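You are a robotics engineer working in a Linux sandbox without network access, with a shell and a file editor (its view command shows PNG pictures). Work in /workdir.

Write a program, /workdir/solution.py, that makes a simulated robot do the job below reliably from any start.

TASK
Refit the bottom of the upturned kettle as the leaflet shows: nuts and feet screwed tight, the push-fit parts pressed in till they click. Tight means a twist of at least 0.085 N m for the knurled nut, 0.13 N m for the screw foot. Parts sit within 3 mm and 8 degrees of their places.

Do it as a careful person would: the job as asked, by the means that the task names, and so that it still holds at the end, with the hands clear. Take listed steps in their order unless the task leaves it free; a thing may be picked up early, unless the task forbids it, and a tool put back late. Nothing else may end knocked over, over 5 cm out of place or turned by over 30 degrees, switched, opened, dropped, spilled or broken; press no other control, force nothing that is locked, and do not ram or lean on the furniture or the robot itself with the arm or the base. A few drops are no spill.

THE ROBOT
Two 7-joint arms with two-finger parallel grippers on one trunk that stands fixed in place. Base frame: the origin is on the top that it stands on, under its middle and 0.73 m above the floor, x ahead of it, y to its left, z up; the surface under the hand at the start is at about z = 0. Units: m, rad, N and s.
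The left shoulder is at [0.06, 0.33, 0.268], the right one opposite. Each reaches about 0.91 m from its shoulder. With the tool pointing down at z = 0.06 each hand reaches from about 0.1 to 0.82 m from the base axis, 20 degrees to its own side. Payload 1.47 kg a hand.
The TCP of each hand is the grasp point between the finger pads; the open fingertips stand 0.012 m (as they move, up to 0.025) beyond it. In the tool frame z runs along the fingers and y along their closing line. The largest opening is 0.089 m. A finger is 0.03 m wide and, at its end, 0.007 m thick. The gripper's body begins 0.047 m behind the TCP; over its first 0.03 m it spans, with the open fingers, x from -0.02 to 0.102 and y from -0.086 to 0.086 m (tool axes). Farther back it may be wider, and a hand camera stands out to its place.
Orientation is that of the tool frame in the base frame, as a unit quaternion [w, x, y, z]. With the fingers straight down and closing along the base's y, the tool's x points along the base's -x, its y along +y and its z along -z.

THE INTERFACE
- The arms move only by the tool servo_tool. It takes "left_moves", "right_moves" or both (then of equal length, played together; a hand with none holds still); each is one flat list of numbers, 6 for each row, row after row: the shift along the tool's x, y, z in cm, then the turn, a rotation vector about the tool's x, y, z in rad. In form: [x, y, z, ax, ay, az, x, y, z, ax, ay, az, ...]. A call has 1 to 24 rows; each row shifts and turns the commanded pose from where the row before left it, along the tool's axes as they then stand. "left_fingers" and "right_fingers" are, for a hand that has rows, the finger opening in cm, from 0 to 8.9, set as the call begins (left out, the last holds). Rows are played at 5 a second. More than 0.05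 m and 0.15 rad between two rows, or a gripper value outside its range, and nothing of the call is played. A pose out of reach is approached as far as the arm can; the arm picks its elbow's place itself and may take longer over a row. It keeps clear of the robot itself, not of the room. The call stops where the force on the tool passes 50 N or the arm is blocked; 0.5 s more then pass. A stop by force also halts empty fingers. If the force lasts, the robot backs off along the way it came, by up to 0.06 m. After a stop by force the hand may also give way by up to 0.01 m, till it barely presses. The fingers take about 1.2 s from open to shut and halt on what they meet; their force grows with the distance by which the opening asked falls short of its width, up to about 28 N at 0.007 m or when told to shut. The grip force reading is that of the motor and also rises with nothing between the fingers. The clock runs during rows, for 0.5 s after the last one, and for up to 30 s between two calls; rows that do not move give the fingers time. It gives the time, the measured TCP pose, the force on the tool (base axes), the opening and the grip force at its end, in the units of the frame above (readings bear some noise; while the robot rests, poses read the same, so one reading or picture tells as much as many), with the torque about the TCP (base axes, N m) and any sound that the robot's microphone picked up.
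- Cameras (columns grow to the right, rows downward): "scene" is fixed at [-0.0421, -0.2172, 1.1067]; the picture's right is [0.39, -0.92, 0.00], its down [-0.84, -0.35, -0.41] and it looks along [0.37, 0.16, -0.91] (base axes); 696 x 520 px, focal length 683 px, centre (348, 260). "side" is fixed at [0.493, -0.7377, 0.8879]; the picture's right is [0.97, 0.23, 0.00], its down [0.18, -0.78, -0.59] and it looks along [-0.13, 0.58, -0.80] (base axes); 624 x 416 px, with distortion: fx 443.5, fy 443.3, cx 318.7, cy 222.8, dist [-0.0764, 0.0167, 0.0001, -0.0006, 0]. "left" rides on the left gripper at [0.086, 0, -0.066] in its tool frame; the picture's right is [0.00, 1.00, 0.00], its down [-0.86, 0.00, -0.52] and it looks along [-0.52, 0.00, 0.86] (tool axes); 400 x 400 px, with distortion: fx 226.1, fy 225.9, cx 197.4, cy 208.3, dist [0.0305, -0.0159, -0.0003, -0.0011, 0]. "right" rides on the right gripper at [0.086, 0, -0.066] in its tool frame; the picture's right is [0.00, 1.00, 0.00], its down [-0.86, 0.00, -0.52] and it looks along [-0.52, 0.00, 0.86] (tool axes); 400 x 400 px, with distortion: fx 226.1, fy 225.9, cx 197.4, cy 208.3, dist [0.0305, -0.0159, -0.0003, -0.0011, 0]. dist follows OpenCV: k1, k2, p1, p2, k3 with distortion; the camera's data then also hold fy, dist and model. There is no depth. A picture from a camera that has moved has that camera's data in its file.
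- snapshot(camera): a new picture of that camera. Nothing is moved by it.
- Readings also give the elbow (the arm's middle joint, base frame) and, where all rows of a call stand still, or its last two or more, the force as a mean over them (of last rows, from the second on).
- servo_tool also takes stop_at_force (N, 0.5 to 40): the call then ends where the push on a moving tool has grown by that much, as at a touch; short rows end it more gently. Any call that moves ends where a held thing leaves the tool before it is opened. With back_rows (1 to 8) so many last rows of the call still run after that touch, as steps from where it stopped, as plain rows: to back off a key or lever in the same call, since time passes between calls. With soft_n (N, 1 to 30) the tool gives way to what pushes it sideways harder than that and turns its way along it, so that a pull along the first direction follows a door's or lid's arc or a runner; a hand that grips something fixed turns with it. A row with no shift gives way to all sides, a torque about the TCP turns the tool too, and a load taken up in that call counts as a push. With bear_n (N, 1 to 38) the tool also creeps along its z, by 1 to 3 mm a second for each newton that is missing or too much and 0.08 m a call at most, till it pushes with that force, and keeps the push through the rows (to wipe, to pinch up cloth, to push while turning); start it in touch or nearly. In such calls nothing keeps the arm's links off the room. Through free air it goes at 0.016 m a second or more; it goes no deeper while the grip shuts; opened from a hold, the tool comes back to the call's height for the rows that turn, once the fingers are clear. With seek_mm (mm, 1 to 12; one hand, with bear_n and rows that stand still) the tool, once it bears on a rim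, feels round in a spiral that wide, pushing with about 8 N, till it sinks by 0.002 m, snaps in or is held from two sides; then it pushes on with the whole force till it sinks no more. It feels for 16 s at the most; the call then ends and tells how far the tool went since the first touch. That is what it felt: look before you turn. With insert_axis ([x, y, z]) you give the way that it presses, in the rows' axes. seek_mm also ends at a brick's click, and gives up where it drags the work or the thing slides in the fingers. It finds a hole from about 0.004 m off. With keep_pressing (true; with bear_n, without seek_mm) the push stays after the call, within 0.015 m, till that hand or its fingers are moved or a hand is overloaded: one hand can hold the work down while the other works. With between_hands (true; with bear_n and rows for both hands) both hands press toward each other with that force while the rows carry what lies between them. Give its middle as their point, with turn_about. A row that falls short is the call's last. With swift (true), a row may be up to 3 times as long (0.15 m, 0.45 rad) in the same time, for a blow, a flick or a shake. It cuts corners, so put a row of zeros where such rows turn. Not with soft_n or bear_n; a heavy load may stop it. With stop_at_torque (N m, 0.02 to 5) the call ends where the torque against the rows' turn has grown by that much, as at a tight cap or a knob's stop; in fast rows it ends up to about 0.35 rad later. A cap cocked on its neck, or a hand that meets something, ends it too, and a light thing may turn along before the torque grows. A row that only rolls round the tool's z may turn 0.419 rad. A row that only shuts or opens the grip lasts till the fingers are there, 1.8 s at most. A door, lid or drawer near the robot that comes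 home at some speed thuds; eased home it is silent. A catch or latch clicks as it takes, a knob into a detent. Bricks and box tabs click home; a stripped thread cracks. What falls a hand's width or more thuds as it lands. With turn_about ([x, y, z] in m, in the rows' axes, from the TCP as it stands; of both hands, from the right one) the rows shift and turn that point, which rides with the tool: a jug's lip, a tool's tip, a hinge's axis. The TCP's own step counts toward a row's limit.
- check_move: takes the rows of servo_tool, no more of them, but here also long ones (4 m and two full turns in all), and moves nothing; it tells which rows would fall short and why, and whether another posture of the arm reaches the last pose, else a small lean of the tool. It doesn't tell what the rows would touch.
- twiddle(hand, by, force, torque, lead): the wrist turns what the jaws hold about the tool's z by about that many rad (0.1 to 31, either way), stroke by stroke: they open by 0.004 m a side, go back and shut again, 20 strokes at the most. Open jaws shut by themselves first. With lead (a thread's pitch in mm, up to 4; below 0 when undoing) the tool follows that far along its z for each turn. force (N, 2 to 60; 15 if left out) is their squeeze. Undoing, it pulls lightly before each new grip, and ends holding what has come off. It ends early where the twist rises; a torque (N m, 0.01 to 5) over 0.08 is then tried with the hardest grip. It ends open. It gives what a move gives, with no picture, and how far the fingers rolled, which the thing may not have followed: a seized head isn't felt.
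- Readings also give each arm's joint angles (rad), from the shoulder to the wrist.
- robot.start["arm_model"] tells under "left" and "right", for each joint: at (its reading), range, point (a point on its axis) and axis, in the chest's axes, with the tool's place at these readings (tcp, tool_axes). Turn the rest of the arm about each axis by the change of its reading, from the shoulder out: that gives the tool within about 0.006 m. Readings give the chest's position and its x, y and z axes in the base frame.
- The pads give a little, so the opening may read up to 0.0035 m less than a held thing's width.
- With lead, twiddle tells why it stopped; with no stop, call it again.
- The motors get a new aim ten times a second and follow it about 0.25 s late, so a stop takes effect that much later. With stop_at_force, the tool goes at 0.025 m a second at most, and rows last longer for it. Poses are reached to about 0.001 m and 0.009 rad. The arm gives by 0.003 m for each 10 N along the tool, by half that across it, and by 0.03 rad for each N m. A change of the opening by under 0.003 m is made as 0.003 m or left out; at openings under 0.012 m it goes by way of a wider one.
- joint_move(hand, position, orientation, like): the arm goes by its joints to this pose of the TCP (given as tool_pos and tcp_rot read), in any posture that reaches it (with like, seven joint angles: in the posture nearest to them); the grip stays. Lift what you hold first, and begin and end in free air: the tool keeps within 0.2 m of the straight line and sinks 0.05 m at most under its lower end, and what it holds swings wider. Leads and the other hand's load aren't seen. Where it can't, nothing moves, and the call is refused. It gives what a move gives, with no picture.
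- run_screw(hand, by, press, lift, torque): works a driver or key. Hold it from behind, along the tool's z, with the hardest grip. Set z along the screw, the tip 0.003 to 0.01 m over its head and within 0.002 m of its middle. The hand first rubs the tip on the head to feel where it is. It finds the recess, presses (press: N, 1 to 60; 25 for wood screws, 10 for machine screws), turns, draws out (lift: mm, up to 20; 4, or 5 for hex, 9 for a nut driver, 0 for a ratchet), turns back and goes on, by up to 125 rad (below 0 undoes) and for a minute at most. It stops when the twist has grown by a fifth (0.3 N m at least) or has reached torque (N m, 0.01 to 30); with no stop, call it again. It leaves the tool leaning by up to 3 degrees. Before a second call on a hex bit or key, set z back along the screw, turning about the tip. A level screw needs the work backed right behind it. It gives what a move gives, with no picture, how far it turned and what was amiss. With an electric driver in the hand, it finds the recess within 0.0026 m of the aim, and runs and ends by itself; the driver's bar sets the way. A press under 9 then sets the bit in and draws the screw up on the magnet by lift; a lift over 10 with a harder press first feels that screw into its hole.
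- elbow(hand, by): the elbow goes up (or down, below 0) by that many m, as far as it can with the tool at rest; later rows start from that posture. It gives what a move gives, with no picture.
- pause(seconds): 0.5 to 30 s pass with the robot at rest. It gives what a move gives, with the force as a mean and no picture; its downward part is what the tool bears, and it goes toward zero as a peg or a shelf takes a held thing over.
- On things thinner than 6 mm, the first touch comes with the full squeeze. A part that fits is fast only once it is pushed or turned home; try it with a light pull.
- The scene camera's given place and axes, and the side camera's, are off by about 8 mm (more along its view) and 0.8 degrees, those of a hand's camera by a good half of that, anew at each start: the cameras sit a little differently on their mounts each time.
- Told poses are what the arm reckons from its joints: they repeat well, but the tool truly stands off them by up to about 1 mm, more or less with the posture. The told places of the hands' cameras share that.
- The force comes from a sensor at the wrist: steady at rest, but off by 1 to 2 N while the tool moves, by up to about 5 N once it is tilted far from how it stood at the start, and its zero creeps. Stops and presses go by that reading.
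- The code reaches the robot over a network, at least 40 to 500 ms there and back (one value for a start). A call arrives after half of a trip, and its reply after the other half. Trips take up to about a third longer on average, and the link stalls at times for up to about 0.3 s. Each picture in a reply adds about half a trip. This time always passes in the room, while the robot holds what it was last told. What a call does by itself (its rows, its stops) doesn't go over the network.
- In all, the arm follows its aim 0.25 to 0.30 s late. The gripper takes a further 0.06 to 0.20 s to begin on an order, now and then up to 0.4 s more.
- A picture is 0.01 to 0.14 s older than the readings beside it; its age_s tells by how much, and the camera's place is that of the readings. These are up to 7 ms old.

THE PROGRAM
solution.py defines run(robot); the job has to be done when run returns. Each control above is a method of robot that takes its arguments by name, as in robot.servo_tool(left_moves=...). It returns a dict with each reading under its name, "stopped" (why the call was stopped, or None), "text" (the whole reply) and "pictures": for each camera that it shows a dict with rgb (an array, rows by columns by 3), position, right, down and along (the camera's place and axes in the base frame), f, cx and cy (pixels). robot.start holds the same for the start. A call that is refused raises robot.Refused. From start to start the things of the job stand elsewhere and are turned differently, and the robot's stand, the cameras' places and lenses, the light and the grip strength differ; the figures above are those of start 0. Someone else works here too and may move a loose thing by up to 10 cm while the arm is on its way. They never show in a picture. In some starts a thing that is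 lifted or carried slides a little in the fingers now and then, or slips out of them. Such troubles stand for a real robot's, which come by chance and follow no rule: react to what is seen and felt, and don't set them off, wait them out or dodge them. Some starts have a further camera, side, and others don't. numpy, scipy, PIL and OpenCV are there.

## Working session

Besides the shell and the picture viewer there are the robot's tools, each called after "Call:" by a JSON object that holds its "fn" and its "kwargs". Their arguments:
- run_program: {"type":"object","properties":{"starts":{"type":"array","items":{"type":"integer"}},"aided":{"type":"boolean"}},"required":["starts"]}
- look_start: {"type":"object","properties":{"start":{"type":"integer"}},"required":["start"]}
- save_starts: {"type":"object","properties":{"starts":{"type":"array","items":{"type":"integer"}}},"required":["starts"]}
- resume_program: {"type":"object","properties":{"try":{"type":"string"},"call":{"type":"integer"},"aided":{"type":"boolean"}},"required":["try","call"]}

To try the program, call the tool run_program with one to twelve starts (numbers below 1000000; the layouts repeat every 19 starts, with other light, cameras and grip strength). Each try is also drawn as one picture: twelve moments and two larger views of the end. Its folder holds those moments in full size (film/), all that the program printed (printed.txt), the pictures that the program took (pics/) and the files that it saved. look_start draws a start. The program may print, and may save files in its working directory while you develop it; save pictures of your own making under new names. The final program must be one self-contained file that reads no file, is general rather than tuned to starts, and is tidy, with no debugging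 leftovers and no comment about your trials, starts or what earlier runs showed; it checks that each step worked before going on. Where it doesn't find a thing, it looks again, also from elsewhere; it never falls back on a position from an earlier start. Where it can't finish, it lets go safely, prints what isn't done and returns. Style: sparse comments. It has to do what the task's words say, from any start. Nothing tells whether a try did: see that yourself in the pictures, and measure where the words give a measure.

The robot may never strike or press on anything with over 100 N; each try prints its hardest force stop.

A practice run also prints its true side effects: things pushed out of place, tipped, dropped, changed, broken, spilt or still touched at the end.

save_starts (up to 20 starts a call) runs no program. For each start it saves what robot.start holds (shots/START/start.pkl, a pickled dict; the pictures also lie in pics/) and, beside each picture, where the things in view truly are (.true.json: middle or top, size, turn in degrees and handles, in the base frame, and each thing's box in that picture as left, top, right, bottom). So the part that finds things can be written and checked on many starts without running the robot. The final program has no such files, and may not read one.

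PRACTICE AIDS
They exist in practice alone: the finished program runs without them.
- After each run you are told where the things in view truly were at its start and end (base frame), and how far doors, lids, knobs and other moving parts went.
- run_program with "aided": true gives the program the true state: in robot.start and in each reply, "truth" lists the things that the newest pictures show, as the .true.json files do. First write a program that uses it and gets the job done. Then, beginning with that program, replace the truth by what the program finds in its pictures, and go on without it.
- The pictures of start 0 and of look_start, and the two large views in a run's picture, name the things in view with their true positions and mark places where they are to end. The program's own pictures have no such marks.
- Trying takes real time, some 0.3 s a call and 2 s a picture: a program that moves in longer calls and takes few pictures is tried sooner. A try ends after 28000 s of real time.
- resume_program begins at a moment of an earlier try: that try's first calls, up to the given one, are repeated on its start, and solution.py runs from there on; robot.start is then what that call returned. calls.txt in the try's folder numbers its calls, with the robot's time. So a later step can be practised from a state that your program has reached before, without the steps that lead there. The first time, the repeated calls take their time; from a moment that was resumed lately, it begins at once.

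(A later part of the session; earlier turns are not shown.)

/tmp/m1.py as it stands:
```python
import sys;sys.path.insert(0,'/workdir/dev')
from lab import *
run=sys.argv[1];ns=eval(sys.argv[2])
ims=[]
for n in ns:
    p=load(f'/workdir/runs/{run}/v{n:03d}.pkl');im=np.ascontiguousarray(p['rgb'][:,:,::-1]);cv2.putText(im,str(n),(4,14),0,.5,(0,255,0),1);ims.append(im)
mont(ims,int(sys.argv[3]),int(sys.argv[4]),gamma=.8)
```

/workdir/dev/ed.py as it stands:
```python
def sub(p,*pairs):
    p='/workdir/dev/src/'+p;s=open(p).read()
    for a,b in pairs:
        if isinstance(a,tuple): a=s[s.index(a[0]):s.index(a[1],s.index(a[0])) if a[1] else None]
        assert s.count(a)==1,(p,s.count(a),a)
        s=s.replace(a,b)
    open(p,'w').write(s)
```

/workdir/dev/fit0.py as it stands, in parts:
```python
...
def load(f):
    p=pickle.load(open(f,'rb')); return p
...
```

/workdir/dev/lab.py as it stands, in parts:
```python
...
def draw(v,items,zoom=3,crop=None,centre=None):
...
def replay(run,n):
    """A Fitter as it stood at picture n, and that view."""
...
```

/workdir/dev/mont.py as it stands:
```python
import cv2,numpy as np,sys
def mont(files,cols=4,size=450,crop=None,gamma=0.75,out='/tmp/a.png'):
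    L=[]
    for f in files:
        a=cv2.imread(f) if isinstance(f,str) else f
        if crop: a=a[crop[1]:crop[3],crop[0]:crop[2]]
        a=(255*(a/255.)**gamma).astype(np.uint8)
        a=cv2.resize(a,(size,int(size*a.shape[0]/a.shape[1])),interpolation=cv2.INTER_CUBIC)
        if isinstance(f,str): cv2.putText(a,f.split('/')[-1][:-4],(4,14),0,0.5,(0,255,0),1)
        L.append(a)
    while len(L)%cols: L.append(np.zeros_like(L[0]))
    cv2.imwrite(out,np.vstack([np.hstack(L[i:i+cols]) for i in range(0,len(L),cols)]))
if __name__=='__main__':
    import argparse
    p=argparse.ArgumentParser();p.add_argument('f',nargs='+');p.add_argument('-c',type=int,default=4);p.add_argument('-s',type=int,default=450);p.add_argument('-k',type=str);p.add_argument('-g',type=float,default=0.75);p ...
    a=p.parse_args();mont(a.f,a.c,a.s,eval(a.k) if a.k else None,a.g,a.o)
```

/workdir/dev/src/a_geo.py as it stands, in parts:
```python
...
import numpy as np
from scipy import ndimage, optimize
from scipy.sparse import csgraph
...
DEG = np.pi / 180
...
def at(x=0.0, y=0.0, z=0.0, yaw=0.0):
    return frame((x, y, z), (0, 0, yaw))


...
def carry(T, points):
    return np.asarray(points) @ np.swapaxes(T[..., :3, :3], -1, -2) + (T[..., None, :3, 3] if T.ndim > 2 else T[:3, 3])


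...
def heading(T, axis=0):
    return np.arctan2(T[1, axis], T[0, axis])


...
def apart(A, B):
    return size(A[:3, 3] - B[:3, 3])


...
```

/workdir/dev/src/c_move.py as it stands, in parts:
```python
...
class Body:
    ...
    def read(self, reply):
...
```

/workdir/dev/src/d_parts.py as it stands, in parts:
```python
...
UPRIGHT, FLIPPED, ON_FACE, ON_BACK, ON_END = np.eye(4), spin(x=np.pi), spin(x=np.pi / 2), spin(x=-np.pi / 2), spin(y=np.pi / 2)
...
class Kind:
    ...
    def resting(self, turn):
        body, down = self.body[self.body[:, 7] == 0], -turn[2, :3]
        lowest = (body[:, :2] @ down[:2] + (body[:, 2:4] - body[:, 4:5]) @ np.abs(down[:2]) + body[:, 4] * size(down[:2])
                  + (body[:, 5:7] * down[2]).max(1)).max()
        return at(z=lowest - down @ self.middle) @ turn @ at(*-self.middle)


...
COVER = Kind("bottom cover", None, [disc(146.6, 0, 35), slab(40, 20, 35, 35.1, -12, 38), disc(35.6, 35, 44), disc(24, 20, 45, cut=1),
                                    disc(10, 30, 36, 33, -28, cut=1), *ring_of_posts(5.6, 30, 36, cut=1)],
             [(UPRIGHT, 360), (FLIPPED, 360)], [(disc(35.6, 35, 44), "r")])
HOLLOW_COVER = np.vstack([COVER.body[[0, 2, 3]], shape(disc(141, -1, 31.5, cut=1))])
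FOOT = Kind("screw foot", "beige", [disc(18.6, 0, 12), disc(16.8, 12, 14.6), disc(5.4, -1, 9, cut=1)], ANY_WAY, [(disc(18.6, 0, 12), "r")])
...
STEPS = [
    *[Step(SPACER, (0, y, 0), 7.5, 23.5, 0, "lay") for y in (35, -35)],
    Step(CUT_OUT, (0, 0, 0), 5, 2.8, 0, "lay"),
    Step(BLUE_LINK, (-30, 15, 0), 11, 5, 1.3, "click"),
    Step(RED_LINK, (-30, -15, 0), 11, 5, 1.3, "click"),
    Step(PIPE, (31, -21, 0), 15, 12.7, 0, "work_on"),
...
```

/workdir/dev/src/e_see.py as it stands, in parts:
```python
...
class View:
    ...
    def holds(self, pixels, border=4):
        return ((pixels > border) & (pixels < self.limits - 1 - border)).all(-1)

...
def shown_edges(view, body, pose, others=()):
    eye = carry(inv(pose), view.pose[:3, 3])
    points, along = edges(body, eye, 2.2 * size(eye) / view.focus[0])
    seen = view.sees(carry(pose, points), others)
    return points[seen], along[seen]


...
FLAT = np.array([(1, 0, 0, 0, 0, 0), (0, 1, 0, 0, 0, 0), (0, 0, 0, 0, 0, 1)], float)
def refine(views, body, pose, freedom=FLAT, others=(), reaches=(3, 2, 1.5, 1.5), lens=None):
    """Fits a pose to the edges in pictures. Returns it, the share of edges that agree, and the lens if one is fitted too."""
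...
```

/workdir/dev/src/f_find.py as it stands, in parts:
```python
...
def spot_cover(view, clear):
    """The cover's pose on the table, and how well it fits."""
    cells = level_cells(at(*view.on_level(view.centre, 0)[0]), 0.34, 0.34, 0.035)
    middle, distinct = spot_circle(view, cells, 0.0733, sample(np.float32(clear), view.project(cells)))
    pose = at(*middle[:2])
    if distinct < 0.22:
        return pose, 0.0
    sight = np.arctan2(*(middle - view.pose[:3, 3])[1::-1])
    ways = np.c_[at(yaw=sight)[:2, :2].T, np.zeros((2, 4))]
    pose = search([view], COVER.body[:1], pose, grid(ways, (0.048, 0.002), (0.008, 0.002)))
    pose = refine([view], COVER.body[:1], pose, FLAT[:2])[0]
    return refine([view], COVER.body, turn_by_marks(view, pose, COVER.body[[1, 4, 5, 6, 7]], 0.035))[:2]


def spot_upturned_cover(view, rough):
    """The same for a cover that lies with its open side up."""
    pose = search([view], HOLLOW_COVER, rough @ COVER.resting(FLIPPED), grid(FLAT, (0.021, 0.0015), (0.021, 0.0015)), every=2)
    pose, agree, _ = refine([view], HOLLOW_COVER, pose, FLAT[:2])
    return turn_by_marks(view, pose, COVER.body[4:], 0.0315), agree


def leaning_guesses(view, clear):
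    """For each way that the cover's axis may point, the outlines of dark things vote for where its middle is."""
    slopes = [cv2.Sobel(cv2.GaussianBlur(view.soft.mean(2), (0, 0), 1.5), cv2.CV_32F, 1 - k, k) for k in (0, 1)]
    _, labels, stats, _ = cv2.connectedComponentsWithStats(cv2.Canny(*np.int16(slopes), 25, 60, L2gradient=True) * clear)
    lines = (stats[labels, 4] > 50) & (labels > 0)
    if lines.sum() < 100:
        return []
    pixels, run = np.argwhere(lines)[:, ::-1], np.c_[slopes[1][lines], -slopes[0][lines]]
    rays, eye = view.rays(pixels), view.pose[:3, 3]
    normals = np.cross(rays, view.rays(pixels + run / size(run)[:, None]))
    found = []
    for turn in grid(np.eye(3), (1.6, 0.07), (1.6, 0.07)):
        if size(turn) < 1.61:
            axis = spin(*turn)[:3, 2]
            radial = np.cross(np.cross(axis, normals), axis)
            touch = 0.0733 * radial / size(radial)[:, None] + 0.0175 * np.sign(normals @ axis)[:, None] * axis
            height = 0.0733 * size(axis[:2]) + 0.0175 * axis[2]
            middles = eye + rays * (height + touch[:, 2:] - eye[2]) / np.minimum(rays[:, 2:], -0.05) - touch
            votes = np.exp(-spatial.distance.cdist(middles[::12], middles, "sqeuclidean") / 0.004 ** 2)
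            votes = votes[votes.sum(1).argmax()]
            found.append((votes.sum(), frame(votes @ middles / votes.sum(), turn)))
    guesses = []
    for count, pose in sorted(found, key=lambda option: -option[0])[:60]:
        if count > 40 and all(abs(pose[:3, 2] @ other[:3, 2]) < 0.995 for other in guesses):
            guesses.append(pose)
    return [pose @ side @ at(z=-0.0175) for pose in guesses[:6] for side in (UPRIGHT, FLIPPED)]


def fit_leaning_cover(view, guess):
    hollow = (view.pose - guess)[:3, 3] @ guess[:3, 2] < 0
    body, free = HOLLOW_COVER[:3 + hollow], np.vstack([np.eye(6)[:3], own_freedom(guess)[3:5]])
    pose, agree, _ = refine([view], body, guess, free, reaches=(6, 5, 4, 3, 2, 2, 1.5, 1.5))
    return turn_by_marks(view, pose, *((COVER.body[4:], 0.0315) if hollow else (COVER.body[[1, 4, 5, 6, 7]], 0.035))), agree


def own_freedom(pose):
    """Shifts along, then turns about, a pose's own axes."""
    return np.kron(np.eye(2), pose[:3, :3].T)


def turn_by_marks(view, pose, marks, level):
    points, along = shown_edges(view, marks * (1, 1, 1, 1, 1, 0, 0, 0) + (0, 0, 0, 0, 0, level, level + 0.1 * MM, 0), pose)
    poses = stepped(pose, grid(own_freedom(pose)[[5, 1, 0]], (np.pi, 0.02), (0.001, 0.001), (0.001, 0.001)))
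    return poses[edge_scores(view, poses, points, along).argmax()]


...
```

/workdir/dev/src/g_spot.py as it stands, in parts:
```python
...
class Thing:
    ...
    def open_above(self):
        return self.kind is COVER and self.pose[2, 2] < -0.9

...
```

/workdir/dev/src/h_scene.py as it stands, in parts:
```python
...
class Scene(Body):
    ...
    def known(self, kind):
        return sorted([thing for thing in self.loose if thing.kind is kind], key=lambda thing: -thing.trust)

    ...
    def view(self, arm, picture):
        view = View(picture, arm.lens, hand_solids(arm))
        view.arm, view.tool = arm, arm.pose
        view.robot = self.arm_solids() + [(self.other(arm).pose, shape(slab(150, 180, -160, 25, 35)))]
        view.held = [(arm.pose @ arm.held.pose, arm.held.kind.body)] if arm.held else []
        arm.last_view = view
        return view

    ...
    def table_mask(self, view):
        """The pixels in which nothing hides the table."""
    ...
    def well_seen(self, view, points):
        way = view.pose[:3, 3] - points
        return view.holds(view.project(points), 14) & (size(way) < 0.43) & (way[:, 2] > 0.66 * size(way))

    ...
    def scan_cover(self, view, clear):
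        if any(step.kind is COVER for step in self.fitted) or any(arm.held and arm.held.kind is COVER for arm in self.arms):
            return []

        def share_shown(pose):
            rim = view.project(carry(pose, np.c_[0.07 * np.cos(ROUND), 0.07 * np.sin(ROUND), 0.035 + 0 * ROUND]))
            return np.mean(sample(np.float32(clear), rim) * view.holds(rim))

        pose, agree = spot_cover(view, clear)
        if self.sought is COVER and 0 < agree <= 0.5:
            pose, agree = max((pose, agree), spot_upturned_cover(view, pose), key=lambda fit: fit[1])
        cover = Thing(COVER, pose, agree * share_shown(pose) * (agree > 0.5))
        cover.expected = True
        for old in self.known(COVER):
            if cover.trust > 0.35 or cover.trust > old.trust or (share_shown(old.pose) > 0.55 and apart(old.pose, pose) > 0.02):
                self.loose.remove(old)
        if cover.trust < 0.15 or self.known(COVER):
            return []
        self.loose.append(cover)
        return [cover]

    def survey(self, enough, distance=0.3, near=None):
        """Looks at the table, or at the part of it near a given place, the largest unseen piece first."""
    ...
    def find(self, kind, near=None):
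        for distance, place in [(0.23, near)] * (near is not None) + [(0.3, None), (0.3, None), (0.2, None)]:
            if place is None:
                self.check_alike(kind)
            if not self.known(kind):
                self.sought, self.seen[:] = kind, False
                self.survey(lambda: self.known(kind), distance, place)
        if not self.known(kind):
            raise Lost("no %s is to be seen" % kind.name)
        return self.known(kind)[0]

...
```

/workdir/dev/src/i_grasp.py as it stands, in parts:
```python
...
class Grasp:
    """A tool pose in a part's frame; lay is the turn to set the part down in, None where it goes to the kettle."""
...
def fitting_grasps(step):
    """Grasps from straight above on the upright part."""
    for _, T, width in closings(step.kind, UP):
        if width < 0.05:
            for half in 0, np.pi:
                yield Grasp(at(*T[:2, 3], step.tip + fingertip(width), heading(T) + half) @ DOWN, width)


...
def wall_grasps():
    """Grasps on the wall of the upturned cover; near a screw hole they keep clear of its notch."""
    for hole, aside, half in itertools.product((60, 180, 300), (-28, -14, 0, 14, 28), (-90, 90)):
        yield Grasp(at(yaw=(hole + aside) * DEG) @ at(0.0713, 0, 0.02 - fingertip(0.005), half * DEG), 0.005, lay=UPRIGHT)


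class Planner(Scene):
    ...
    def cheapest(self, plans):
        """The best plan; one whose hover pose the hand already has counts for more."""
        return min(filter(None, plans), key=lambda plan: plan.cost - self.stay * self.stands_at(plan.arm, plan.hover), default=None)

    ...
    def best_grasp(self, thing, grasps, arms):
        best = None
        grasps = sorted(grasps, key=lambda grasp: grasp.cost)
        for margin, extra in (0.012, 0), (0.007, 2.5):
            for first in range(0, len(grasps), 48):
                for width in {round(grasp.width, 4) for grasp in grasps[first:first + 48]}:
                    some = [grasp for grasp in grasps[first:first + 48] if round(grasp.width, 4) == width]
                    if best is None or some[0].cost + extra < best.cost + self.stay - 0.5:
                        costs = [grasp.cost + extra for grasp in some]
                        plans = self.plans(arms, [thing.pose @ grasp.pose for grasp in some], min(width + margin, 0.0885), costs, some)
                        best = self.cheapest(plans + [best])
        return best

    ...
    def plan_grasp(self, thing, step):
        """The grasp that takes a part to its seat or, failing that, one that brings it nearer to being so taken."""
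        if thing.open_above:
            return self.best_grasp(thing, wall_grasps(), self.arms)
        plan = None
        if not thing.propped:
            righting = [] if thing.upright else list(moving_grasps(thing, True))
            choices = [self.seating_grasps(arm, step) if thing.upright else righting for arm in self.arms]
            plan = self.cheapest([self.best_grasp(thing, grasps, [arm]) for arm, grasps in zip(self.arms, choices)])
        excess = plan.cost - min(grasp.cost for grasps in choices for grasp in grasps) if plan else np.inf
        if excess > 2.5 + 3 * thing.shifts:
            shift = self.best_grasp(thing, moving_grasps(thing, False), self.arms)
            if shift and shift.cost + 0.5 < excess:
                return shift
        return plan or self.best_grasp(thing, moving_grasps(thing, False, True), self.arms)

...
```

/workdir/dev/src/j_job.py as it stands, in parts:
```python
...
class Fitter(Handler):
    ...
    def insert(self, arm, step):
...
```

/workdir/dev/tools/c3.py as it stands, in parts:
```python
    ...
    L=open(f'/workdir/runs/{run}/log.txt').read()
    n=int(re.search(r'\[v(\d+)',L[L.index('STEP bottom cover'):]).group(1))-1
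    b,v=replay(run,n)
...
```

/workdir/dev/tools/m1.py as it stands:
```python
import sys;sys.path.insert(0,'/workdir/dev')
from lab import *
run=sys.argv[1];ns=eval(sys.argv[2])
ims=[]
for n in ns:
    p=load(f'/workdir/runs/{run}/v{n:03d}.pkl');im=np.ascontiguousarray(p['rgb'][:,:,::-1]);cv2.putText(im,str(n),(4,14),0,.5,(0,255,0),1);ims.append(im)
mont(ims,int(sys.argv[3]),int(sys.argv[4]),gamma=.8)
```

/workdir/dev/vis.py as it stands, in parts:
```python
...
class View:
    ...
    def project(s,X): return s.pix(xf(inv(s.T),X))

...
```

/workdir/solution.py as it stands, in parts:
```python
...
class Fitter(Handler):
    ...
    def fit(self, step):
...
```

```bash
cd /workdir && sed -i 's/^from scipy import ndimage, optimize/from scipy import ndimage, optimize, spatial/' dev/src/a_geo.py && cat > /tmp/c4.py <<'EOF'
exec(open('/workdir/dev/lab.py').read())
run=sys.argv[1];ims=[]
for n in eval(sys.argv[2]):
    b,v=replay(run,n)
    t=[t for t in v.truth if t['name']=='bottom cover']
    clear=b.table_mask(v);t0=time.time()
    G=leaning_guesses(v,clear);t1=time.time()
    F=sorted([fit_leaning_cover(v,g)+(i,) for i,g in enumerate(G)],key=lambda f:-f[1])
    d=lambda T:f"{(carry(T,COVER.middle)*1000).round()} {np.degrees(np.arccos(T[2,2].clip(-1,1))):.1f} dir {np.degrees(np.arctan2(T[1,2],T[0,2])):.0f}"
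    print(n,'true',[(np.round(np.array(x['centre'])*1000).tolist(),x['tilt']) for x in t],f'{t1-t0:.1f}s {time.time()-t1:.1f}s',[f'{d(T)} y{heading(T)/DEG:.0f} a{a:.2f} #{i} n{len(shown_edges(v,HOLLOW_COVER[:3],T)[0])}' for T,a,i in F[:1]],[round(float(f[1]),2) for f in F[1:4]])
    if F and (t or F[0][1]>.4): im=draw(v,[(F[0][0],COVER.body)],zoom=2);cv2.putText(im,f'{n} {F[0][1]:.2f}',(5,40),0,1.4,(0,255,255),3);ims.append(im)
mont(ims,5,300)
EOF
python3 /tmp/c4.py 055_start114 "range(108,140)"
```

```text
108 true [([485.0, -230.0, 57.0], 32)] 3.3s 2.4s ['[ 483. -229.   58.] 31.7 dir -17 y176 a0.84 #0 n197'] [0.39, 0.22, 0.22]
109 true [([485.0, -230.0, 57.0], 32)] 2.0s 4.1s ['[ 484. -231.   57.] 31.9 dir -17 y177 a0.77 #2 n190'] [0.35, 0.35, 0.34]
110 true [([485.0, -230.0, 57.0], 32)] 0.4s 0.0s [] []
111 true [([485.0, -230.0, 57.0], 32)] 1.2s 3.6s ['[ 485. -231.   57.] 31.7 dir -18 y176 a0.76 #2 n142'] [0.46, 0.33, 0.31]
112 true [([485.0, -230.0, 57.0], 32)] 1.2s 0.0s [] []
113 true [([485.0, -230.0, 57.0], 32)] 0.3s 0.0s [] []
114 true [([485.0, -230.0, 57.0], 32)] 0.0s 0.0s [] []
115 true [([485.0, -230.0, 57.0], 32)] 0.4s 0.0s [] []
116 true [([485.0, -230.0, 57.0], 32)] 1.3s 2.3s ['[ 488. -194.   78.] 86.8 dir -76 y13 a0.46 #0 n47'] [0.27, 0.26, 0.24]
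117 true [([485.0, -230.0, 57.0], 32)] 1.3s 0.0s [] []
118 true [([485.0, -230.0, 57.0], 32)] 0.5s 0.0s [] []
119 true [([485.0, -230.0, 57.0], 32)] 1.4s 0.0s [] []
120 true [([485.0, -230.0, 57.0], 32)] 0.4s 0.0s [] []
121 true [([485.0, -230.0, 57.0], 32)] 0.0s 0.0s [] []
122 true [([485.0, -230.0, 57.0], 32)] 0.0s 0.0s [] []
123 true [([485.0, -230.0, 57.0], 32)] 0.4s 0.0s [] []
124 true [([485.0, -230.0, 57.0], 32)] 0.4s 1.4s ['[ 485. -229.   55.] 30.7 dir -18 y174 a0.87 #4 n56'] [0.87, 0.63, 0.63]
125 true [([485.0, -230.0, 57.0], 32)] 0.0s 0.0s [] []
126 true [([485.0, -230.0, 57.0], 32)] 0.6s 0.8s ['[ 486. -196.   76.] 69.8 dir 80 y-6 a0.62 #0 n24'] [0.58, 0.54, 0.54]
127 true [([485.0, -230.0, 57.0], 32)] 0.0s 0.0s [] []
128 true [([485.0, -230.0, 57.0], 32)] 0.5s 0.0s [] []
129 true [([485.0, -230.0, 57.0], 32)] 0.0s 0.0s [] []
130 true [([485.0, -230.0, 57.0], 32)] 0.4s 2.5s ['[ 488. -246.   63.] 138.3 dir 113 y-86 a0.49 #7 n33'] [0.45, 0.4, 0.4]
131 true [([485.0, -230.0, 57.0], 32)] 0.0s 0.0s [] []
132 true [([485.0, -230.0, 57.0], 32)] 0.0s 0.0s [] []
133 true [([485.0, -230.0, 57.0], 32)] 0.0s 0.0s [] []
134 true [([485.0, -230.0, 57.0], 32)] 0.3s 0.0s [] []
135 true [([485.0, -230.0, 57.0], 32)] 0.7s 0.0s [] []
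136 true [([485.0, -230.0, 57.0], 32)] 0.0s 0.0s [] []
137 true [([485.0, -230.0, 57.0], 32)] 0.0s 0.0s [] []
138 true [([485.0, -230.0, 57.0], 32)] 0.0s 0.0s [] []
139 true [([485.0, -230.0, 57.0], 32)] 0.2s 0.2s ['[572. 319.  68.] 124.6 dir -165 y102 a0.57 #1 n25'] [0.54]
```

View /tmp/a.png

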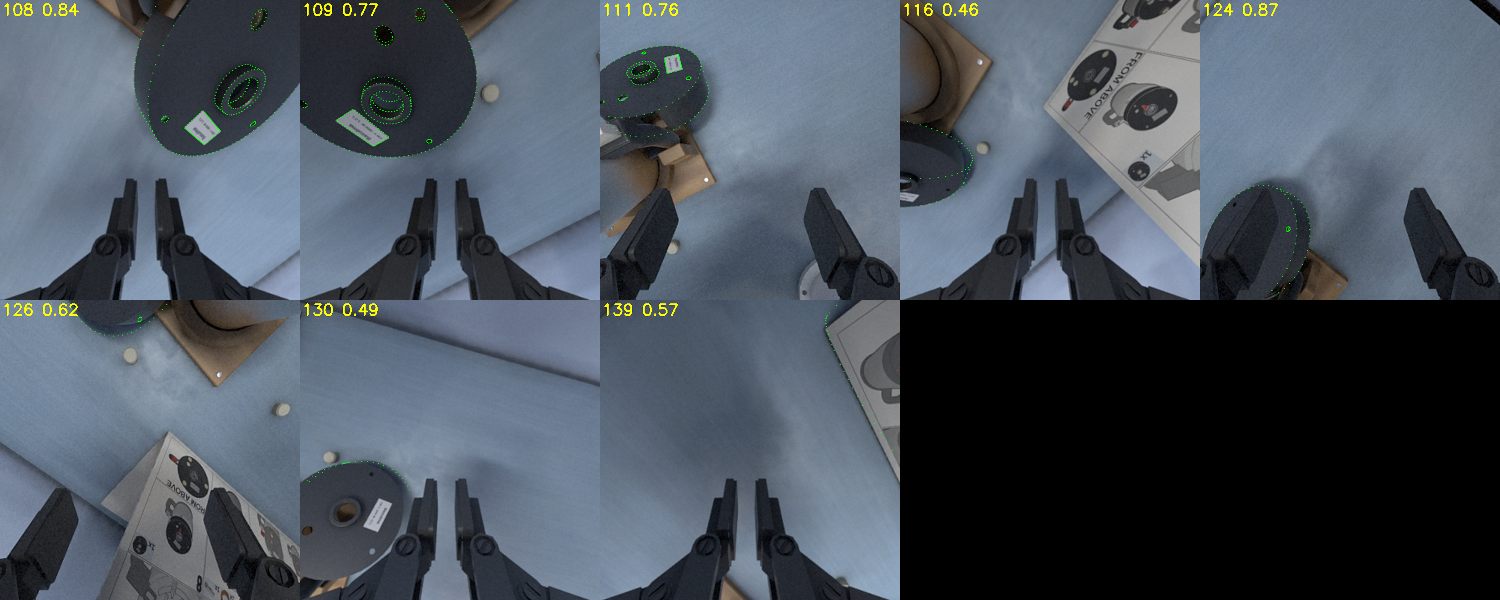

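```bash
cd /workdir && cat > /tmp/c5.py <<'EOF'
exec(open('/workdir/dev/lab.py').read())
run=sys.argv[1];ims=[]
for n in eval(sys.argv[2]):
    b,v=replay(run,n)
    t=[t for t in v.truth if t['name']=='bottom cover']
    if not t or not v.holds(v.project(np.array(t[0]['centre'])),-20): continue
    clear=b.table_mask(v)
    slopes = [cv2.Sobel(cv2.GaussianBlur(v.soft.mean(2), (0, 0), 1.5), cv2.CV_32F, 1 - k, k) for k in (0, 1)]
    c=cv2.Canny(*np.int16(slopes), 25, 60, L2gradient=True)
    a=np.uint8(v.rgb[:,:,::-1]).copy();a[~clear]=a[~clear]*(.8,.8,1.2);a[(c>0)&clear]=(0,255,0);a[(c>0)&~clear]=(0,160,255)
    cv2.putText(a,f'{n}',(5,20),0,.7,(0,255,255),2);ims.append(a)
mont(ims,5,300)
EOF
python3 /tmp/c5.py 055_start114 "range(108,159)"
```

```text
(no output)
```

View /tmp/a.png

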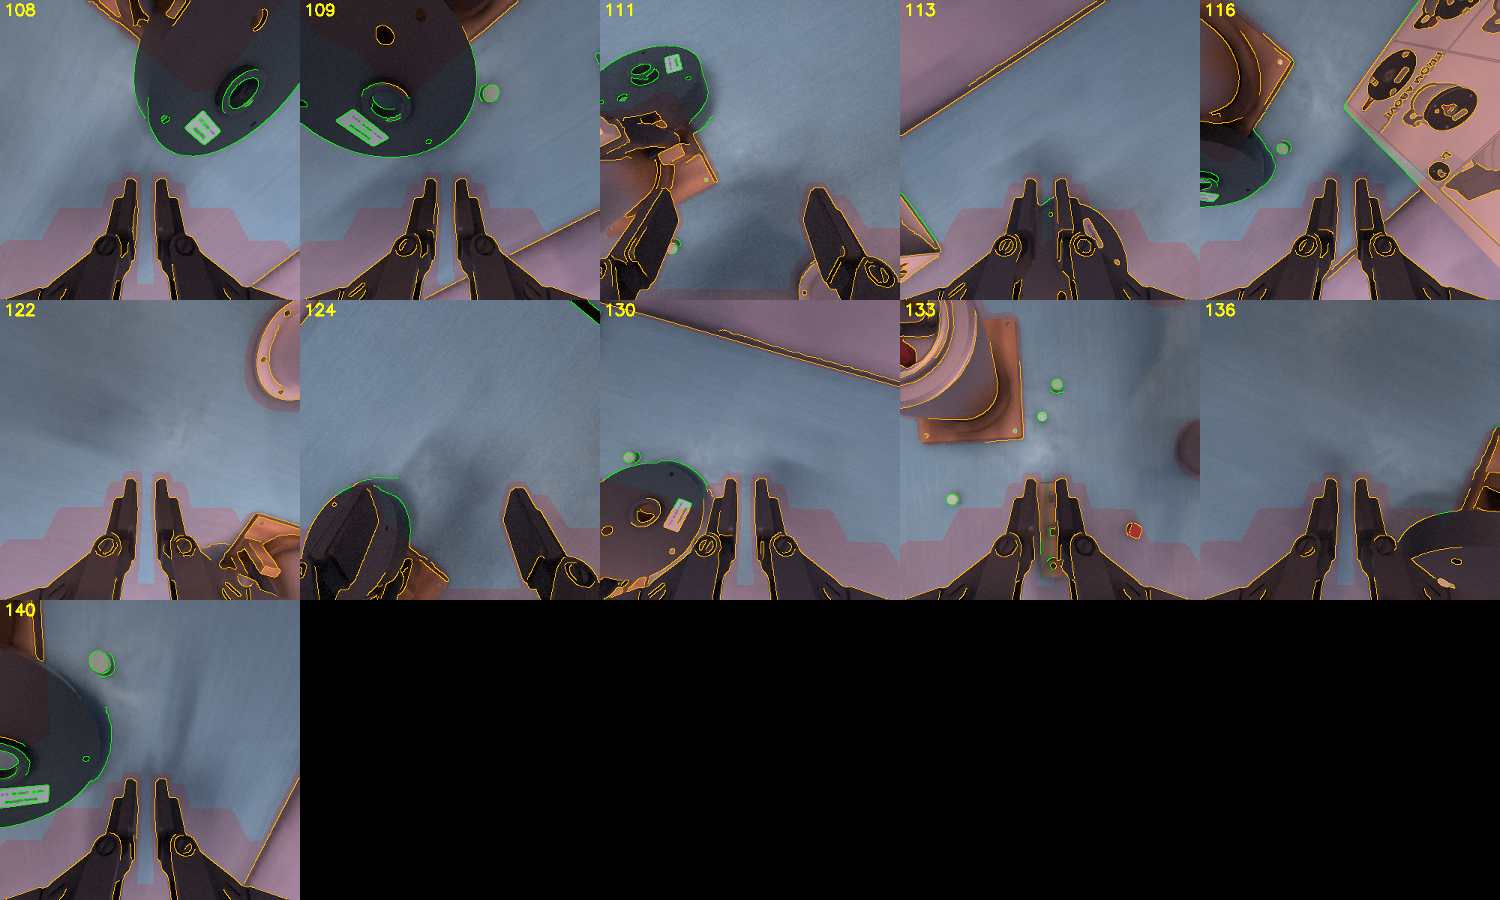

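```bash
cd /workdir && python3 - <<'EOF'
import sys;sys.path.insert(0,'dev')
from ed import sub
s=open('dev/src/f_find.py').read()
a=s.index('def spot_upturned_cover');b=s.index('def leaning_guesses')
s=s[:a]+s[b:]
a=s.index('def fit_leaning_cover');b=s.index('def own_freedom')
s=s[:a]+'''def spot_fallen_cover(view, guesses):
    """The pose of a cover that may lean or lie with its open side up, and how well it fits."""
    fits = []
    for guess in guesses:
        body = HOLLOW_COVER[:3 + ((view.pose - guess)[:3, 3] @ guess[:3, 2] < 0)]
        pose, agree, _ = refine([view], body, guess, own_freedom(guess)[:5], reaches=(6, 5, 4, 3, 2, 2, 1.5, 1.5))
        fits.append((agree * min(1, len(shown_edges(view, body, pose)[0]) / 110), pose, body))
    agree, pose, body = max(fits, key=lambda fit: fit[0], default=(0, None, None))
    if agree < 0.55:
        return None, 0.0
    if abs(pose[2, 2]) > 0.999:
        flat = at(*carry(pose, COVER.middle)[:2]) @ COVER.resting(UPRIGHT if pose[2, 2] > 0 else FLIPPED)
        pose = refine([view], body, flat, FLAT[:2])[0]
    return turn_by_marks(view, pose, *((COVER.body[4:], 0.0315) if len(body) > 3 else (COVER_MARKS, 0.035))), agree


'''+s[b:]
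s=s.replace("turn_by_marks(view, pose, COVER.body[[1, 4, 5, 6, 7]], 0.035)","turn_by_marks(view, pose, COVER_MARKS, 0.035)")
open('dev/src/f_find.py','w').write(s)
sub('d_parts.py',('HOLLOW_COVER =','COVER_MARKS = COVER.body[[1, 4, 5, 6, 7]]\nHOLLOW_COVER ='))
sub('g_spot.py',('self.kind is COVER and self.pose[2, 2] < -0.9','self.kind is COVER and self.pose[2, 2] < 0'))
sub('h_scene.py',('''        if self.sought is COVER and 0 < agree <= 0.5:
            pose, agree = max((pose, agree), spot_upturned_cover(view, pose), key=lambda fit: fit[1])
        cover = Thing(COVER, pose, agree * share_shown(pose) * (agree > 0.5))
''','''        cover = Thing(COVER, pose, agree * share_shown(pose) * (agree > 0.5))
        if self.sought is COVER:
            fallen, trust = spot_fallen_cover(view, [old.pose for old in self.known(COVER)] + leaning_guesses(view, clear))
            if trust > agree * (cover.trust > 0.15):
                cover = Thing(COVER, fallen, trust)
'''),("apart(old.pose, pose) > 0.02","apart(old.pose, cover.pose) > 0.02"),
("self.survey(lambda: self.known(kind), distance, place)","self.survey(lambda: self.known(kind), max(distance, 0.3 * (kind is COVER)), place)"))
sub('i_grasp.py',('''        if thing.open_above:
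            return self.best_grasp(thing, wall_grasps(), self.arms)
''','''        if thing.kind is COVER and thing.pose[2, 2] < 0.9999:
            by_boss = [Grasp(grasp.pose, grasp.width, lay=UPRIGHT) for grasp in fitting_grasps(step)]
            return self.best_grasp(thing, wall_grasps() if thing.open_above else by_boss, self.arms)
'''),('''                        best = self.cheapest(plans + [best])
''','''                        if thing.kind is COVER:  # one that leans is drawn away from its prop
                            plans = [plan for plan in plans if plan.way @ plan.goal[:3, 2] < -0.97]
                        best = self.cheapest(plans + [best])
'''))
EOF
cat > /tmp/c6.py <<'EOF'
exec(open('/workdir/dev/lab.py').read())
run=sys.argv[1]
d=lambda T:f"{(carry(T,COVER.middle)*1000).round(1)} {np.degrees(np.arccos(T[2,2].clip(-1,1))):.1f} y{heading(T)/DEG:.0f}"
for n in eval(sys.argv[2]):
    b,v=replay(run,n);b.sought=COVER;b.loose=[t for t in b.loose if t.kind is not COVER]
    t=[t for t in v.truth if t['name']=='bottom cover']
    F=b.scan_cover(v,b.table_mask(v))
    inview=t and b.well_seen(v,np.array([t[0]['centre']]))[0]
    if F or inview: print(n,'true',[(np.round(np.array(x['centre'])*1000).tolist(),x['tilt']) for x in t],[(d(f.pose),round(float(f.trust),2)) for f in F])
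    if F and len(sys.argv)>3:
        p=b.plan_grasp(F[0],STEPS[12]);print('   plan',p and (p.arm.name,round(p.cost,2),p.way.round(2),p.posture.round(2)))
EOF
(python3 /tmp/c6.py 055_start114 "[108,109,111,116,124,126,130,139,140]" 1 > /tmp/o1 & grep -n "STEP bottom cover" runs/040_start89/log.txt; grep -A3 "cover slipped" runs/040_start89/log.txt | cut -c1-150; grep -o "\[v[0-9]*" runs/040_start89/log.txt | tail -1; wait); cat /tmp/o1
```

```text
455: 1419.0  983 STEP bottom cover
468: 1446.2 1001 STEP bottom cover
 1446.2 1001 TROUBLE the bottom cover slipped out
 1446.2 1001 STEP bottom cover
 1446.2 1001 SURVEY right 228 left 1750 96
 1453.3 1004 [v112 right real 1689 cpu 163]
[v170
108 true [([485.0, -230.0, 57.0], 32)] [('[ 483.1 -229.1   57.5] 31.7 y176', 0.83)]
   plan ('right', np.float64(1.41), array([ 0.5 , -0.15,  0.85]), array([ 0.08,  0.54,  0.  ,  1.58,  0.2 ,  1.55, -1.96]))
109 true [([485.0, -230.0, 57.0], 32)] [('[ 484.4 -230.6   57.4] 31.9 y177', 0.77)]
   plan ('right', np.float64(1.35), array([ 0.51, -0.15,  0.85]), array([ 0.08,  0.55,  0.  ,  1.57,  0.2 ,  1.55, -1.98]))
111 true [([485.0, -230.0, 57.0], 32)] [('[ 485.  -230.5   56.9] 31.7 y176', 0.76)]
   plan ('right', np.float64(1.42), array([ 0.5 , -0.16,  0.85]), array([ 0.08,  0.54,  0.  ,  1.58,  0.2 ,  1.55, -1.44]))
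124 true [([485.0, -230.0, 57.0], 32)] []
130 true [([485.0, -230.0, 57.0], 32)] []
```

```bash
cd /workdir && (python3 /tmp/c6.py 040_start89 "range(112,160)" > /tmp/o1 & python3 /tmp/c6.py 052_start89 "range(1,8)"; python3 /tmp/c6.py 055_start123 "[76,77,78,86,87,91]"; python3 /tmp/c6.py 055_start114 "[106]"; wait) 2>&1 | tail -20; cat /tmp/o1; cat dev/res.py
```

```text
7 true [] [('[ 573.9 -412.3   22. ] 180.0 y62', 0.86)]
76 true [([491.0, -341.0, 22.0], 0)] [('[ 489.6 -343.2   22. ] 0.0 y76', 0.72)]
77 true [([491.0, -341.0, 22.0], 0)] [('[ 489.2 -342.9   22. ] 0.0 y77', 0.72)]
78 true [([491.0, -341.0, 22.0], 0)] [('[ 488.4 -342.8   22. ] 0.0 y77', 0.78)]
86 true [([491.0, -341.0, 22.0], 0)] [('[ 489.1 -343.1   22. ] 0.0 y77', 0.47)]
87 true [([491.0, -341.0, 22.0], 0)] [('[ 488.8 -343.4   22. ] 0.0 y77', 0.52)]
91 true [([491.0, -341.0, 22.0], 0)] [('[ 488.8 -343.6   22. ] 0.0 y77', 0.37)]
106 true [([434.0, -388.0, 22.0], 0)] [('[ 434.  -387.8   22. ] 0.0 y107', 0.62)]
112 true [] [('[ 574.6 -412.5   22. ] 180.0 y62', 0.63)]
113 true [] [('[ 572.6 -414.4   18.4] 176.6 y66', 0.68)]
116 true [] [('[ 573.8 -414.9   22. ] 180.0 y62', 0.77)]
119 true [] [('[ 574.2 -412.3   22. ] 180.0 y63', 0.88)]
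130 true [] [('[ 575.7 -414.6   22. ] 180.0 y62', 0.56)]
131 true [] [('[ 573.3 -412.7   22. ] 180.0 y62', 0.92)]
140 true [] [('[ 573.8 -412.7   22. ] 180.0 y62', 0.87)]
150 true [] [('[ 575.2 -413.7   22. ] 180.0 y62', 0.85)]
154 true [] [('[ 572.6 -412.8   22. ] 180.0 y62', 0.93)]
"""res.py RUN n 'body of work(self)' : builds solution.py to resume from picture n of a run."""
import sys,pickle,base64,zlib,glob,re
run,n,body=sys.argv[1],int(sys.argv[2]),sys.argv[3]
p=pickle.load(open(f'/workdir/runs/{run}/v{n:03d}.pkl','rb'))
blob=base64.b64encode(zlib.compress(pickle.dumps((p['scene'],p['hand'],p['state'],pickle.load(open(f'/workdir/runs/{run}/model.pkl','rb')))))).decode()
src=''.join(open(f).read() for f in sorted(glob.glob('/workdir/dev/src/*.py')))+open('/workdir/dev/x_keep.py').read()
src+=f'''
import base64
SC, HAND, STATE, MODEL = pickle.loads(zlib.decompress(base64.b64decode("{blob}")))
KN = {{k.name: k for k in KINDS + [COVER]}}
_run = run
def run(robot):
    class R:
        Refused = robot.Refused
        start = {{**STATE, **robot.start, 'arm_model': MODEL}}
        def __getattr__(self, name): return getattr(robot, name)
    _run(R())
def work(self):
    b, sc = self, SC
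    b.kettle, b.leaflet, b.walls, b.room, b.bare = sc['kettle'], sc['leaflet'], sc['walls'], sc['room'], sc['bare']
    b.fitted = STEPS[:sc['fitted']]; b.loose = [Thing(KN[k], T, t) for k, T, t in sc['loose']]
    for a, q in zip(b.arms, sc['parking']): a.lens = sc['lens'][a.name]; a.parking = q
    arm = b.arms[HAND == 'right']; step = STEPS[min(sc['fitted'], 17)]
    if sc['held']: t = Thing(KN[sc['held'][0]], sc['held'][1], 1); t.width = sc['held'][2]; arm.hold(t)
    self.look(self.other(arm)); self.look(arm)
'''+''.join('    '+l+'\n' for l in body.split('\n'))+'Fitter.work = work\n'
open('/workdir/solution.py','w').write(src);compile(src,'s','exec')
print([l for l in open(f'/workdir/runs/{run}/log.txt') if f'[v{n:03d}' in l])
```

```bash
cd /workdir && grep -B7 -A8 "did not close" runs/055_start122/log.txt | cut -c1-210; echo; grep -B7 -A8 "did not close" runs/055_start125/log.txt | cut -c1-210; python3 dev/res.py 055_start114 108 'self.fit(step)'
```

```text
  938.0  566 [v092 right real 1189 cpu 134]
  938.0  566 scan [('holder', [421.0, 248.0, 8.0], 0.25), ('kettle control', [319.0, 271.0, 15.0], 0.6)]
  938.0  566 decide 1 False [(1.13, 'kettle control', [0.0, 0.0, 1.0]), (0.68, 'kettle control', [0.0, 0.0, -1.0])]
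  938.0  566 plan kettle control right cost 0.99 0.59 lean 0 final [317.8 270.   14.6] [0. 0. 1.]
  949.5  572 pick width 0.0 of 21.8 off [-0.34 -0.11 -0.37]
  953.9  576 [v093 right real 1203 cpu 136]
  953.9  576 scan [('kettle control', [359.0, 356.0, 15.0], 0.45)]
  953.9  576 TROUBLE the fingers did not close on the kettle control
  953.9  576 STEP kettle control
  953.9  576 plan kettle control left cost 1.43 0.44 lean 0 final [359.4 356.2  14.6] [0. 0. 1.]
  965.4  582 [v094 left real 1214 cpu 138]
  965.4  582 scan [('kettle control', [358.0, 357.0, 15.0], 0.43)]
  965.4  582 decide 1 False [(1.21, 'kettle control', [0.0, 0.0, 1.0])]
  965.4  582 plan kettle control left cost 1.17 0.44 lean 0 final [359.8 356.   14.6] [0. 0. 1.]
  972.1  585 pick width 22.0 of 21.8 off [ 0.01  0.12 -0.37]
  973.4  587 [v095 left real 1223 cpu 140]

  222.3  139 [v027 right real 413 cpu 44]
  222.3  139 scan [('switch paddle', [237.0, 29.0, 6.0], 0.83), ('screw foot', [261.0, -102.0, 7.0], 0.48), ('blue link', [312.0, 30.0, 6.0], 0.47), ('screw foot', [334.0, -84.0, 7.0], 0.41), ('ceramic spacer',
  222.3  139 decide 2 False [(1.25, 'blue link', [0.0, 1.0, 0.0]), (1.04, 'blue link', [-1.0, 0.0, 0.0])]
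  222.3  139 plan blue link right cost 3.82 3.36 lean 30 [0. 0. 1.] [311.5  32.    6. ] [0. 1. 0.]
  229.0  143 pick width 0.0 of 14.0 off [ 0.16 -0.16 -0.11]
  232.9  147 [v028 right real 422 cpu 46]
  232.9  147 scan [('switch paddle', [237.0, 29.0, 6.0], 0.81), ('blue link', [285.0, -61.0, 6.0], 0.6), ('screw foot', [333.0, -82.0, 7.0], 0.44)]
  232.9  147 TROUBLE the fingers did not close on the blue link
  232.9  147 STEP blue link
  232.9  147 plan blue link right cost 3.86 3.36 lean 30 [0. 0. 1.] [285.2 -61.    6. ] [0. 1. 0.]
  238.1  151 [v029 right real 429 cpu 48]
  238.1  151 scan [('screw foot', [261.0, -102.0, 7.0], 0.67), ('blue link', [285.0, -62.0, 6.0], 0.49), ('screw foot', [333.0, -82.0, 7.0], 0.59)]
  238.1  151 decide 2 False [(1.23, 'blue link', [0.0, 1.0, 0.0]), (0.96, 'blue link', [-1.0, 0.0, 0.0])]
  238.1  151 plan blue link right cost 3.84 3.36 lean 30 [0. 0. 1.] [285.  -60.4   6. ] [0. 1. 0.]
  246.7  157 pick width 13.9 of 14.0 off [0.3  0.28 0.62]
  247.8  159 [v030 right real 438 cpu 49]
[' 1497.8 1006 [v108 right real 2012 cpu 153]\n']
```

Call:
{"fn": "resume_program", "kwargs": {"try": "055_start114", "call": 1006, "aided": true}}

```text
start 114: the program ran to its end; ended at 1645 s after 89 calls; force stops 0; side effects: none; picture: runs/056_start114/film.png
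truly, at the start (base frame, m): thermal cut-out middle [0.341, 0.034, 0.007], turned 96.0 degrees; kettle control middle [0.505, 0.136, 0.015], turned -36.0 degrees; ceramic spacer middle [0.23, 0.23, 0.007], turned 144.0 degrees; ceramic spacer middle [0.296, -0.007, 0.007], turned 106.0 degrees; steam pipe middle [0.4, 0.036, 0.013], turned -5.0 degrees; coupler seal middle [0.18, -0.408, 0.006], turned -16.0 degrees; bottom cover middle [0.434, -0.388, 0.022], turned 106.0 degrees; knurled nut middle [0.601, -0.087, 0.006], turned -82.0 degrees; knurled nut middle [0.229, 0.173, 0.006], turned 2.0 degrees; red link middle [0.459, 0.261, 0.006], turned 6.0 degrees; blue link middle [0.329, 0.298, 0.006], turned 57.0 degrees; pilot light middle [0.111, -0.103, 0.006], turned 177.0 degrees; switch arm middle [0.394, 0.155, 0.005], turned -126.0 degrees; switch paddle middle [0.14, 0.134, 0.006], turned 155.0 degrees; screw foot middle [0.442, 0.061, 0.007], turned 136.0 degrees; screw foot middle [0.546, -0.153, 0.007], turned -35.0 degrees
truly, at the end (base frame, m): thermal cut-out middle [0.404, -0.12, 0.161], turned 106.0 degrees; kettle control middle [0.404, -0.12, 0.182], turned -90.0 degrees; ceramic spacer middle [0.439, -0.12, 0.161], turned 126.0 degrees; ceramic spacer middle [0.369, -0.12, 0.161], turned 95.0 degrees; steam pipe middle [0.384, -0.15, 0.167], turned -35.0 degrees; coupler seal middle [0.405, -0.12, 0.177], turned 100.0 degrees; bottom cover middle [0.404, -0.119, 0.177], turned -90.0 degrees; knurled nut middle [0.369, -0.119, 0.177], turned -4.0 degrees; knurled nut middle [0.439, -0.119, 0.177], turned -23.0 degrees; red link middle [0.39, -0.089, 0.166], turned 91.0 degrees; blue link middle [0.42, -0.089, 0.166], turned -89.0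 degrees; pilot light middle [0.426, -0.15, 0.166], turned -8.0 degrees; switch arm middle [0.404, -0.183, 0.167], turned -90.0 degrees; switch paddle middle [0.14, 0.134, 0.006], turned 155.0 degrees; screw foot middle [0.442, 0.061, 0.007], turned 136.0 degrees; screw foot middle [0.546, -0.153, 0.007], turned -35.0 degrees
Not done: screw foot, screw foot, screw foot, switch paddle, vent cap
sim 1645 real 1595 cpu 28 seeks 0
 1587.4   50 TROUBLE the bottom cover slipped out
```

```bash
cd /workdir && cut -c1-190 runs/056_start114/log.txt | head -70
```

```text
 1499.4    2 [v001 left real 1458 cpu 2]
 1500.7    4 [v002 right real 1459 cpu 2]
 1500.7    4 STEP bottom cover
 1500.7    4 SURVEY left 436 left 1568 96
 1509.2    8 [v003 left real 1465 cpu 3]
 1509.2    8 scan []
 1509.2    8 SURVEY left 361 left 1162 95
 1515.8   12 [v004 left real 1470 cpu 4]
 1515.8   12 scan []
 1515.8   12 SURVEY left 244 left 820 94
 1521.1   15 [v005 left real 1474 cpu 5]
 1521.1   15 scan [('bottom cover', [536.0, -264.0, 28.0], 0.8)]
 1521.1   15 plan bottom cover right cost 1.48 0.0 lean 4 [0. 0. 1.] [ 536.3 -263.6   28.1] [0.   0.08 1.  ]
 1530.9   20 [v006 right real 1482 cpu 7]
 1530.9   20 scan [('bottom cover', [536.0, -262.0, 29.0], 0.79), ('screw foot', [544.0, -152.0, 7.0], 0.83)]
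 1530.9   20 plan bottom cover right cost 1.31 0.0 lean 5 [0. 0. 1.] [ 536.1 -262.5   28.6] [ 0.07 -0.04  1.  ]
 1541.1   24 pick width 35.0 of 35.6 off [ 0.23 -0.35  0.01]
 1542.2   26 [v007 right real 1495 cpu 11]
 1550.3   31 [v008 right real 1505 cpu 13]
 1550.3   31 scan []
 1550.3   31 put [ 400. -400.   22.] drop 0.0 lean 0 -0.18
 1559.1   37 plan bottom cover right cost 2.3 0.99 lean 0 final [ 400. -400.   22.] [0. 0. 1.]
 1566.8   40 [v009 right real 1518 cpu 14]
 1566.8   40 kettle [ 404.05 -120.12] -89.12 0.66
 1575.0   43 [v010 right real 1524 cpu 14]
 1575.0   43 scan [('bottom cover', [400.0, -400.0, 22.0], 0.74)]
 1575.0   43 plan bottom cover right cost 2.3 0.99 lean 0 final [ 400.4 -400.5   22. ] [0. 0. 1.]
 1584.8   47 pick width 35.0 of 35.6 off [-0.23 -0.19 -0.15]
 1585.9   49 [v011 right real 1535 cpu 19]
 1587.4   50 STOPPED stopped in row 3 (right hand): the held thing left the tool; the commanded pose is now the measured one [-0.202, -0.218, -0.005, 2.644, 0.003, 0.714, -2.564] 0
 1587.4   50 TROUBLE the bottom cover slipped out
 1588.7   51 STEP bottom cover
 1588.7   51 SURVEY right 324 left 1568 109
 1592.4   54 [v012 right real 1541 cpu 20]
 1592.4   54 scan [('bottom cover', [406.0, -401.0, 22.0], 0.79)]
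 1592.4   54 plan bottom cover right cost 1.83 0.49 lean 0 final [ 405.8 -400.9   22. ] [0. 0. 1.]
 1598.5   57 [v013 right real 1547 cpu 22]
 1598.5   57 kettle [ 404.56 -119.66] -89.3 0.65
 1605.5   62 [v014 right real 1552 cpu 23]
 1605.5   62 scan [('bottom cover', [406.0, -401.0, 22.0], 0.82)]
 1605.5   62 plan bottom cover right cost 1.76 0.49 lean 0 final [ 405.5 -401.4   22. ] [0. 0. 1.]
 1618.2   68 pick width 36.1 of 35.6 off [0.18 0.16 0.75]
 1619.3   70 [v015 right real 1565 cpu 27]
 1626.3   75 [v016 right real 1572 cpu 28]
 1626.3   75 in hand [-0.81 -0.14  0.  ] [-0.  -1.4  0.3] 0.52
 1633.3   80 over [ 0.1   0.1  18.68]
 1635.8   81 down [0.4  0.5  0.28] limit 7.0
 1637.5   83 laid [0.5  0.6  0.28] 0
 1642.7   88 [v017 right real 1594 cpu 28]
 1642.7   88 kettle [ 404.87 -119.56] -89.1 0.67
```

```bash
cd /workdir && python3 - <<'EOF'
import pickle
for n in range(1,8):
    p=pickle.load(open(f'runs/056_start114/v{n:03d}.pkl','rb'))
    print(n,p['hand'],[(t['centre'],t['tilt']) for t in p['truth'] if t['name']=='bottom cover'],p['state']['right_tool_pos'])
EOF
python3 /tmp/m1.py 056_start114 "[2,5,6,7]" 4 380
```

```text
1 left [([0.536, -0.263, 0.028], 5)] [0.4745, -0.3323, 0.1343]
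2 right [([0.536, -0.263, 0.028], 5)] [0.4745, -0.3323, 0.1343]
3 left [([0.536, -0.263, 0.028], 5)] [0.2859, -0.33, 0.5851]
4 left [([0.536, -0.263, 0.028], 5)] [0.286, -0.3299, 0.5851]
5 left [([0.536, -0.263, 0.028], 5)] [0.2859, -0.33, 0.5851]
6 right [([0.536, -0.263, 0.028], 5)] [0.5389, -0.2655, 0.1177]
7 right [([0.536, -0.263, 0.028], 5)] [0.5382, -0.2645, 0.0677]
```

View /tmp/a.png

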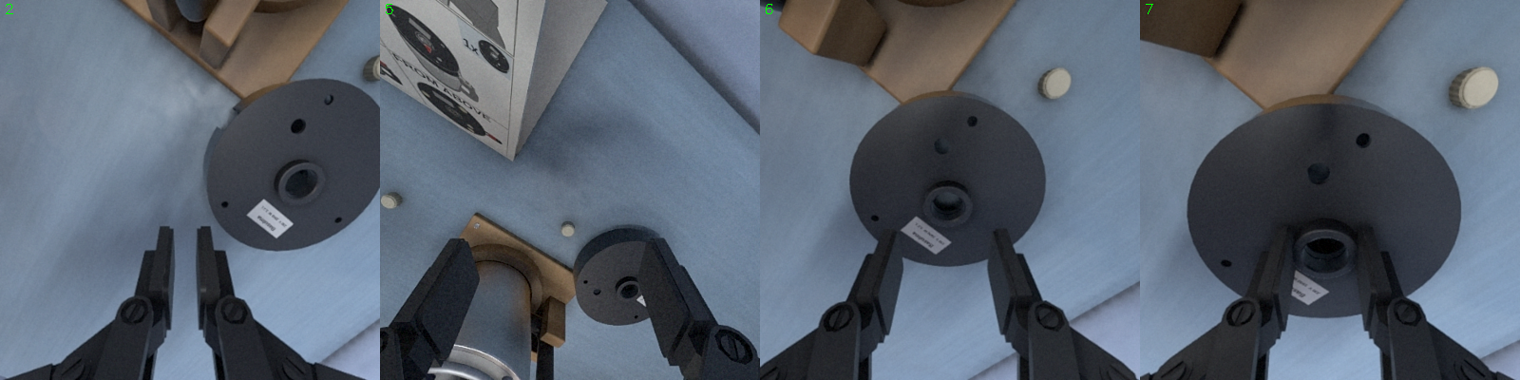

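```bash
cd /workdir && T=$(python3 - <<'EOF'
exec(open('/workdir/dev/lab.py').read())
b,v=replay('055_start114',111)
print(spot_fallen_cover(v,leaning_guesses(v,b.table_mask(v)))[0].round(5).tolist())
EOF
) && python3 dev/res.py 055_start114 108 "arm=self.take(step);T=moved(np.array($T),UP*0.001)
plans=[p for p in self.plans([arm],[T@at(yaw=y)@inv(arm.held.pose) for y in ROUND],0.047) if p.way[2]<0.95]
p=self.cheapest(plans);self.go(arm,p.hover,p.posture);self.check_hold(arm)
self.slide(arm,moved(p.goal,p.way*0.02));self.slide(arm,p.goal,step=0.003,stop_at_force=2.5);self.fingers(arm,0.047);arm.hold(None);self.slide(arm,p.hover);self.look(arm)
note('LEANED');self.fit(step)"
```

```text
[' 1497.8 1006 [v108 right real 2012 cpu 153]\n']
```

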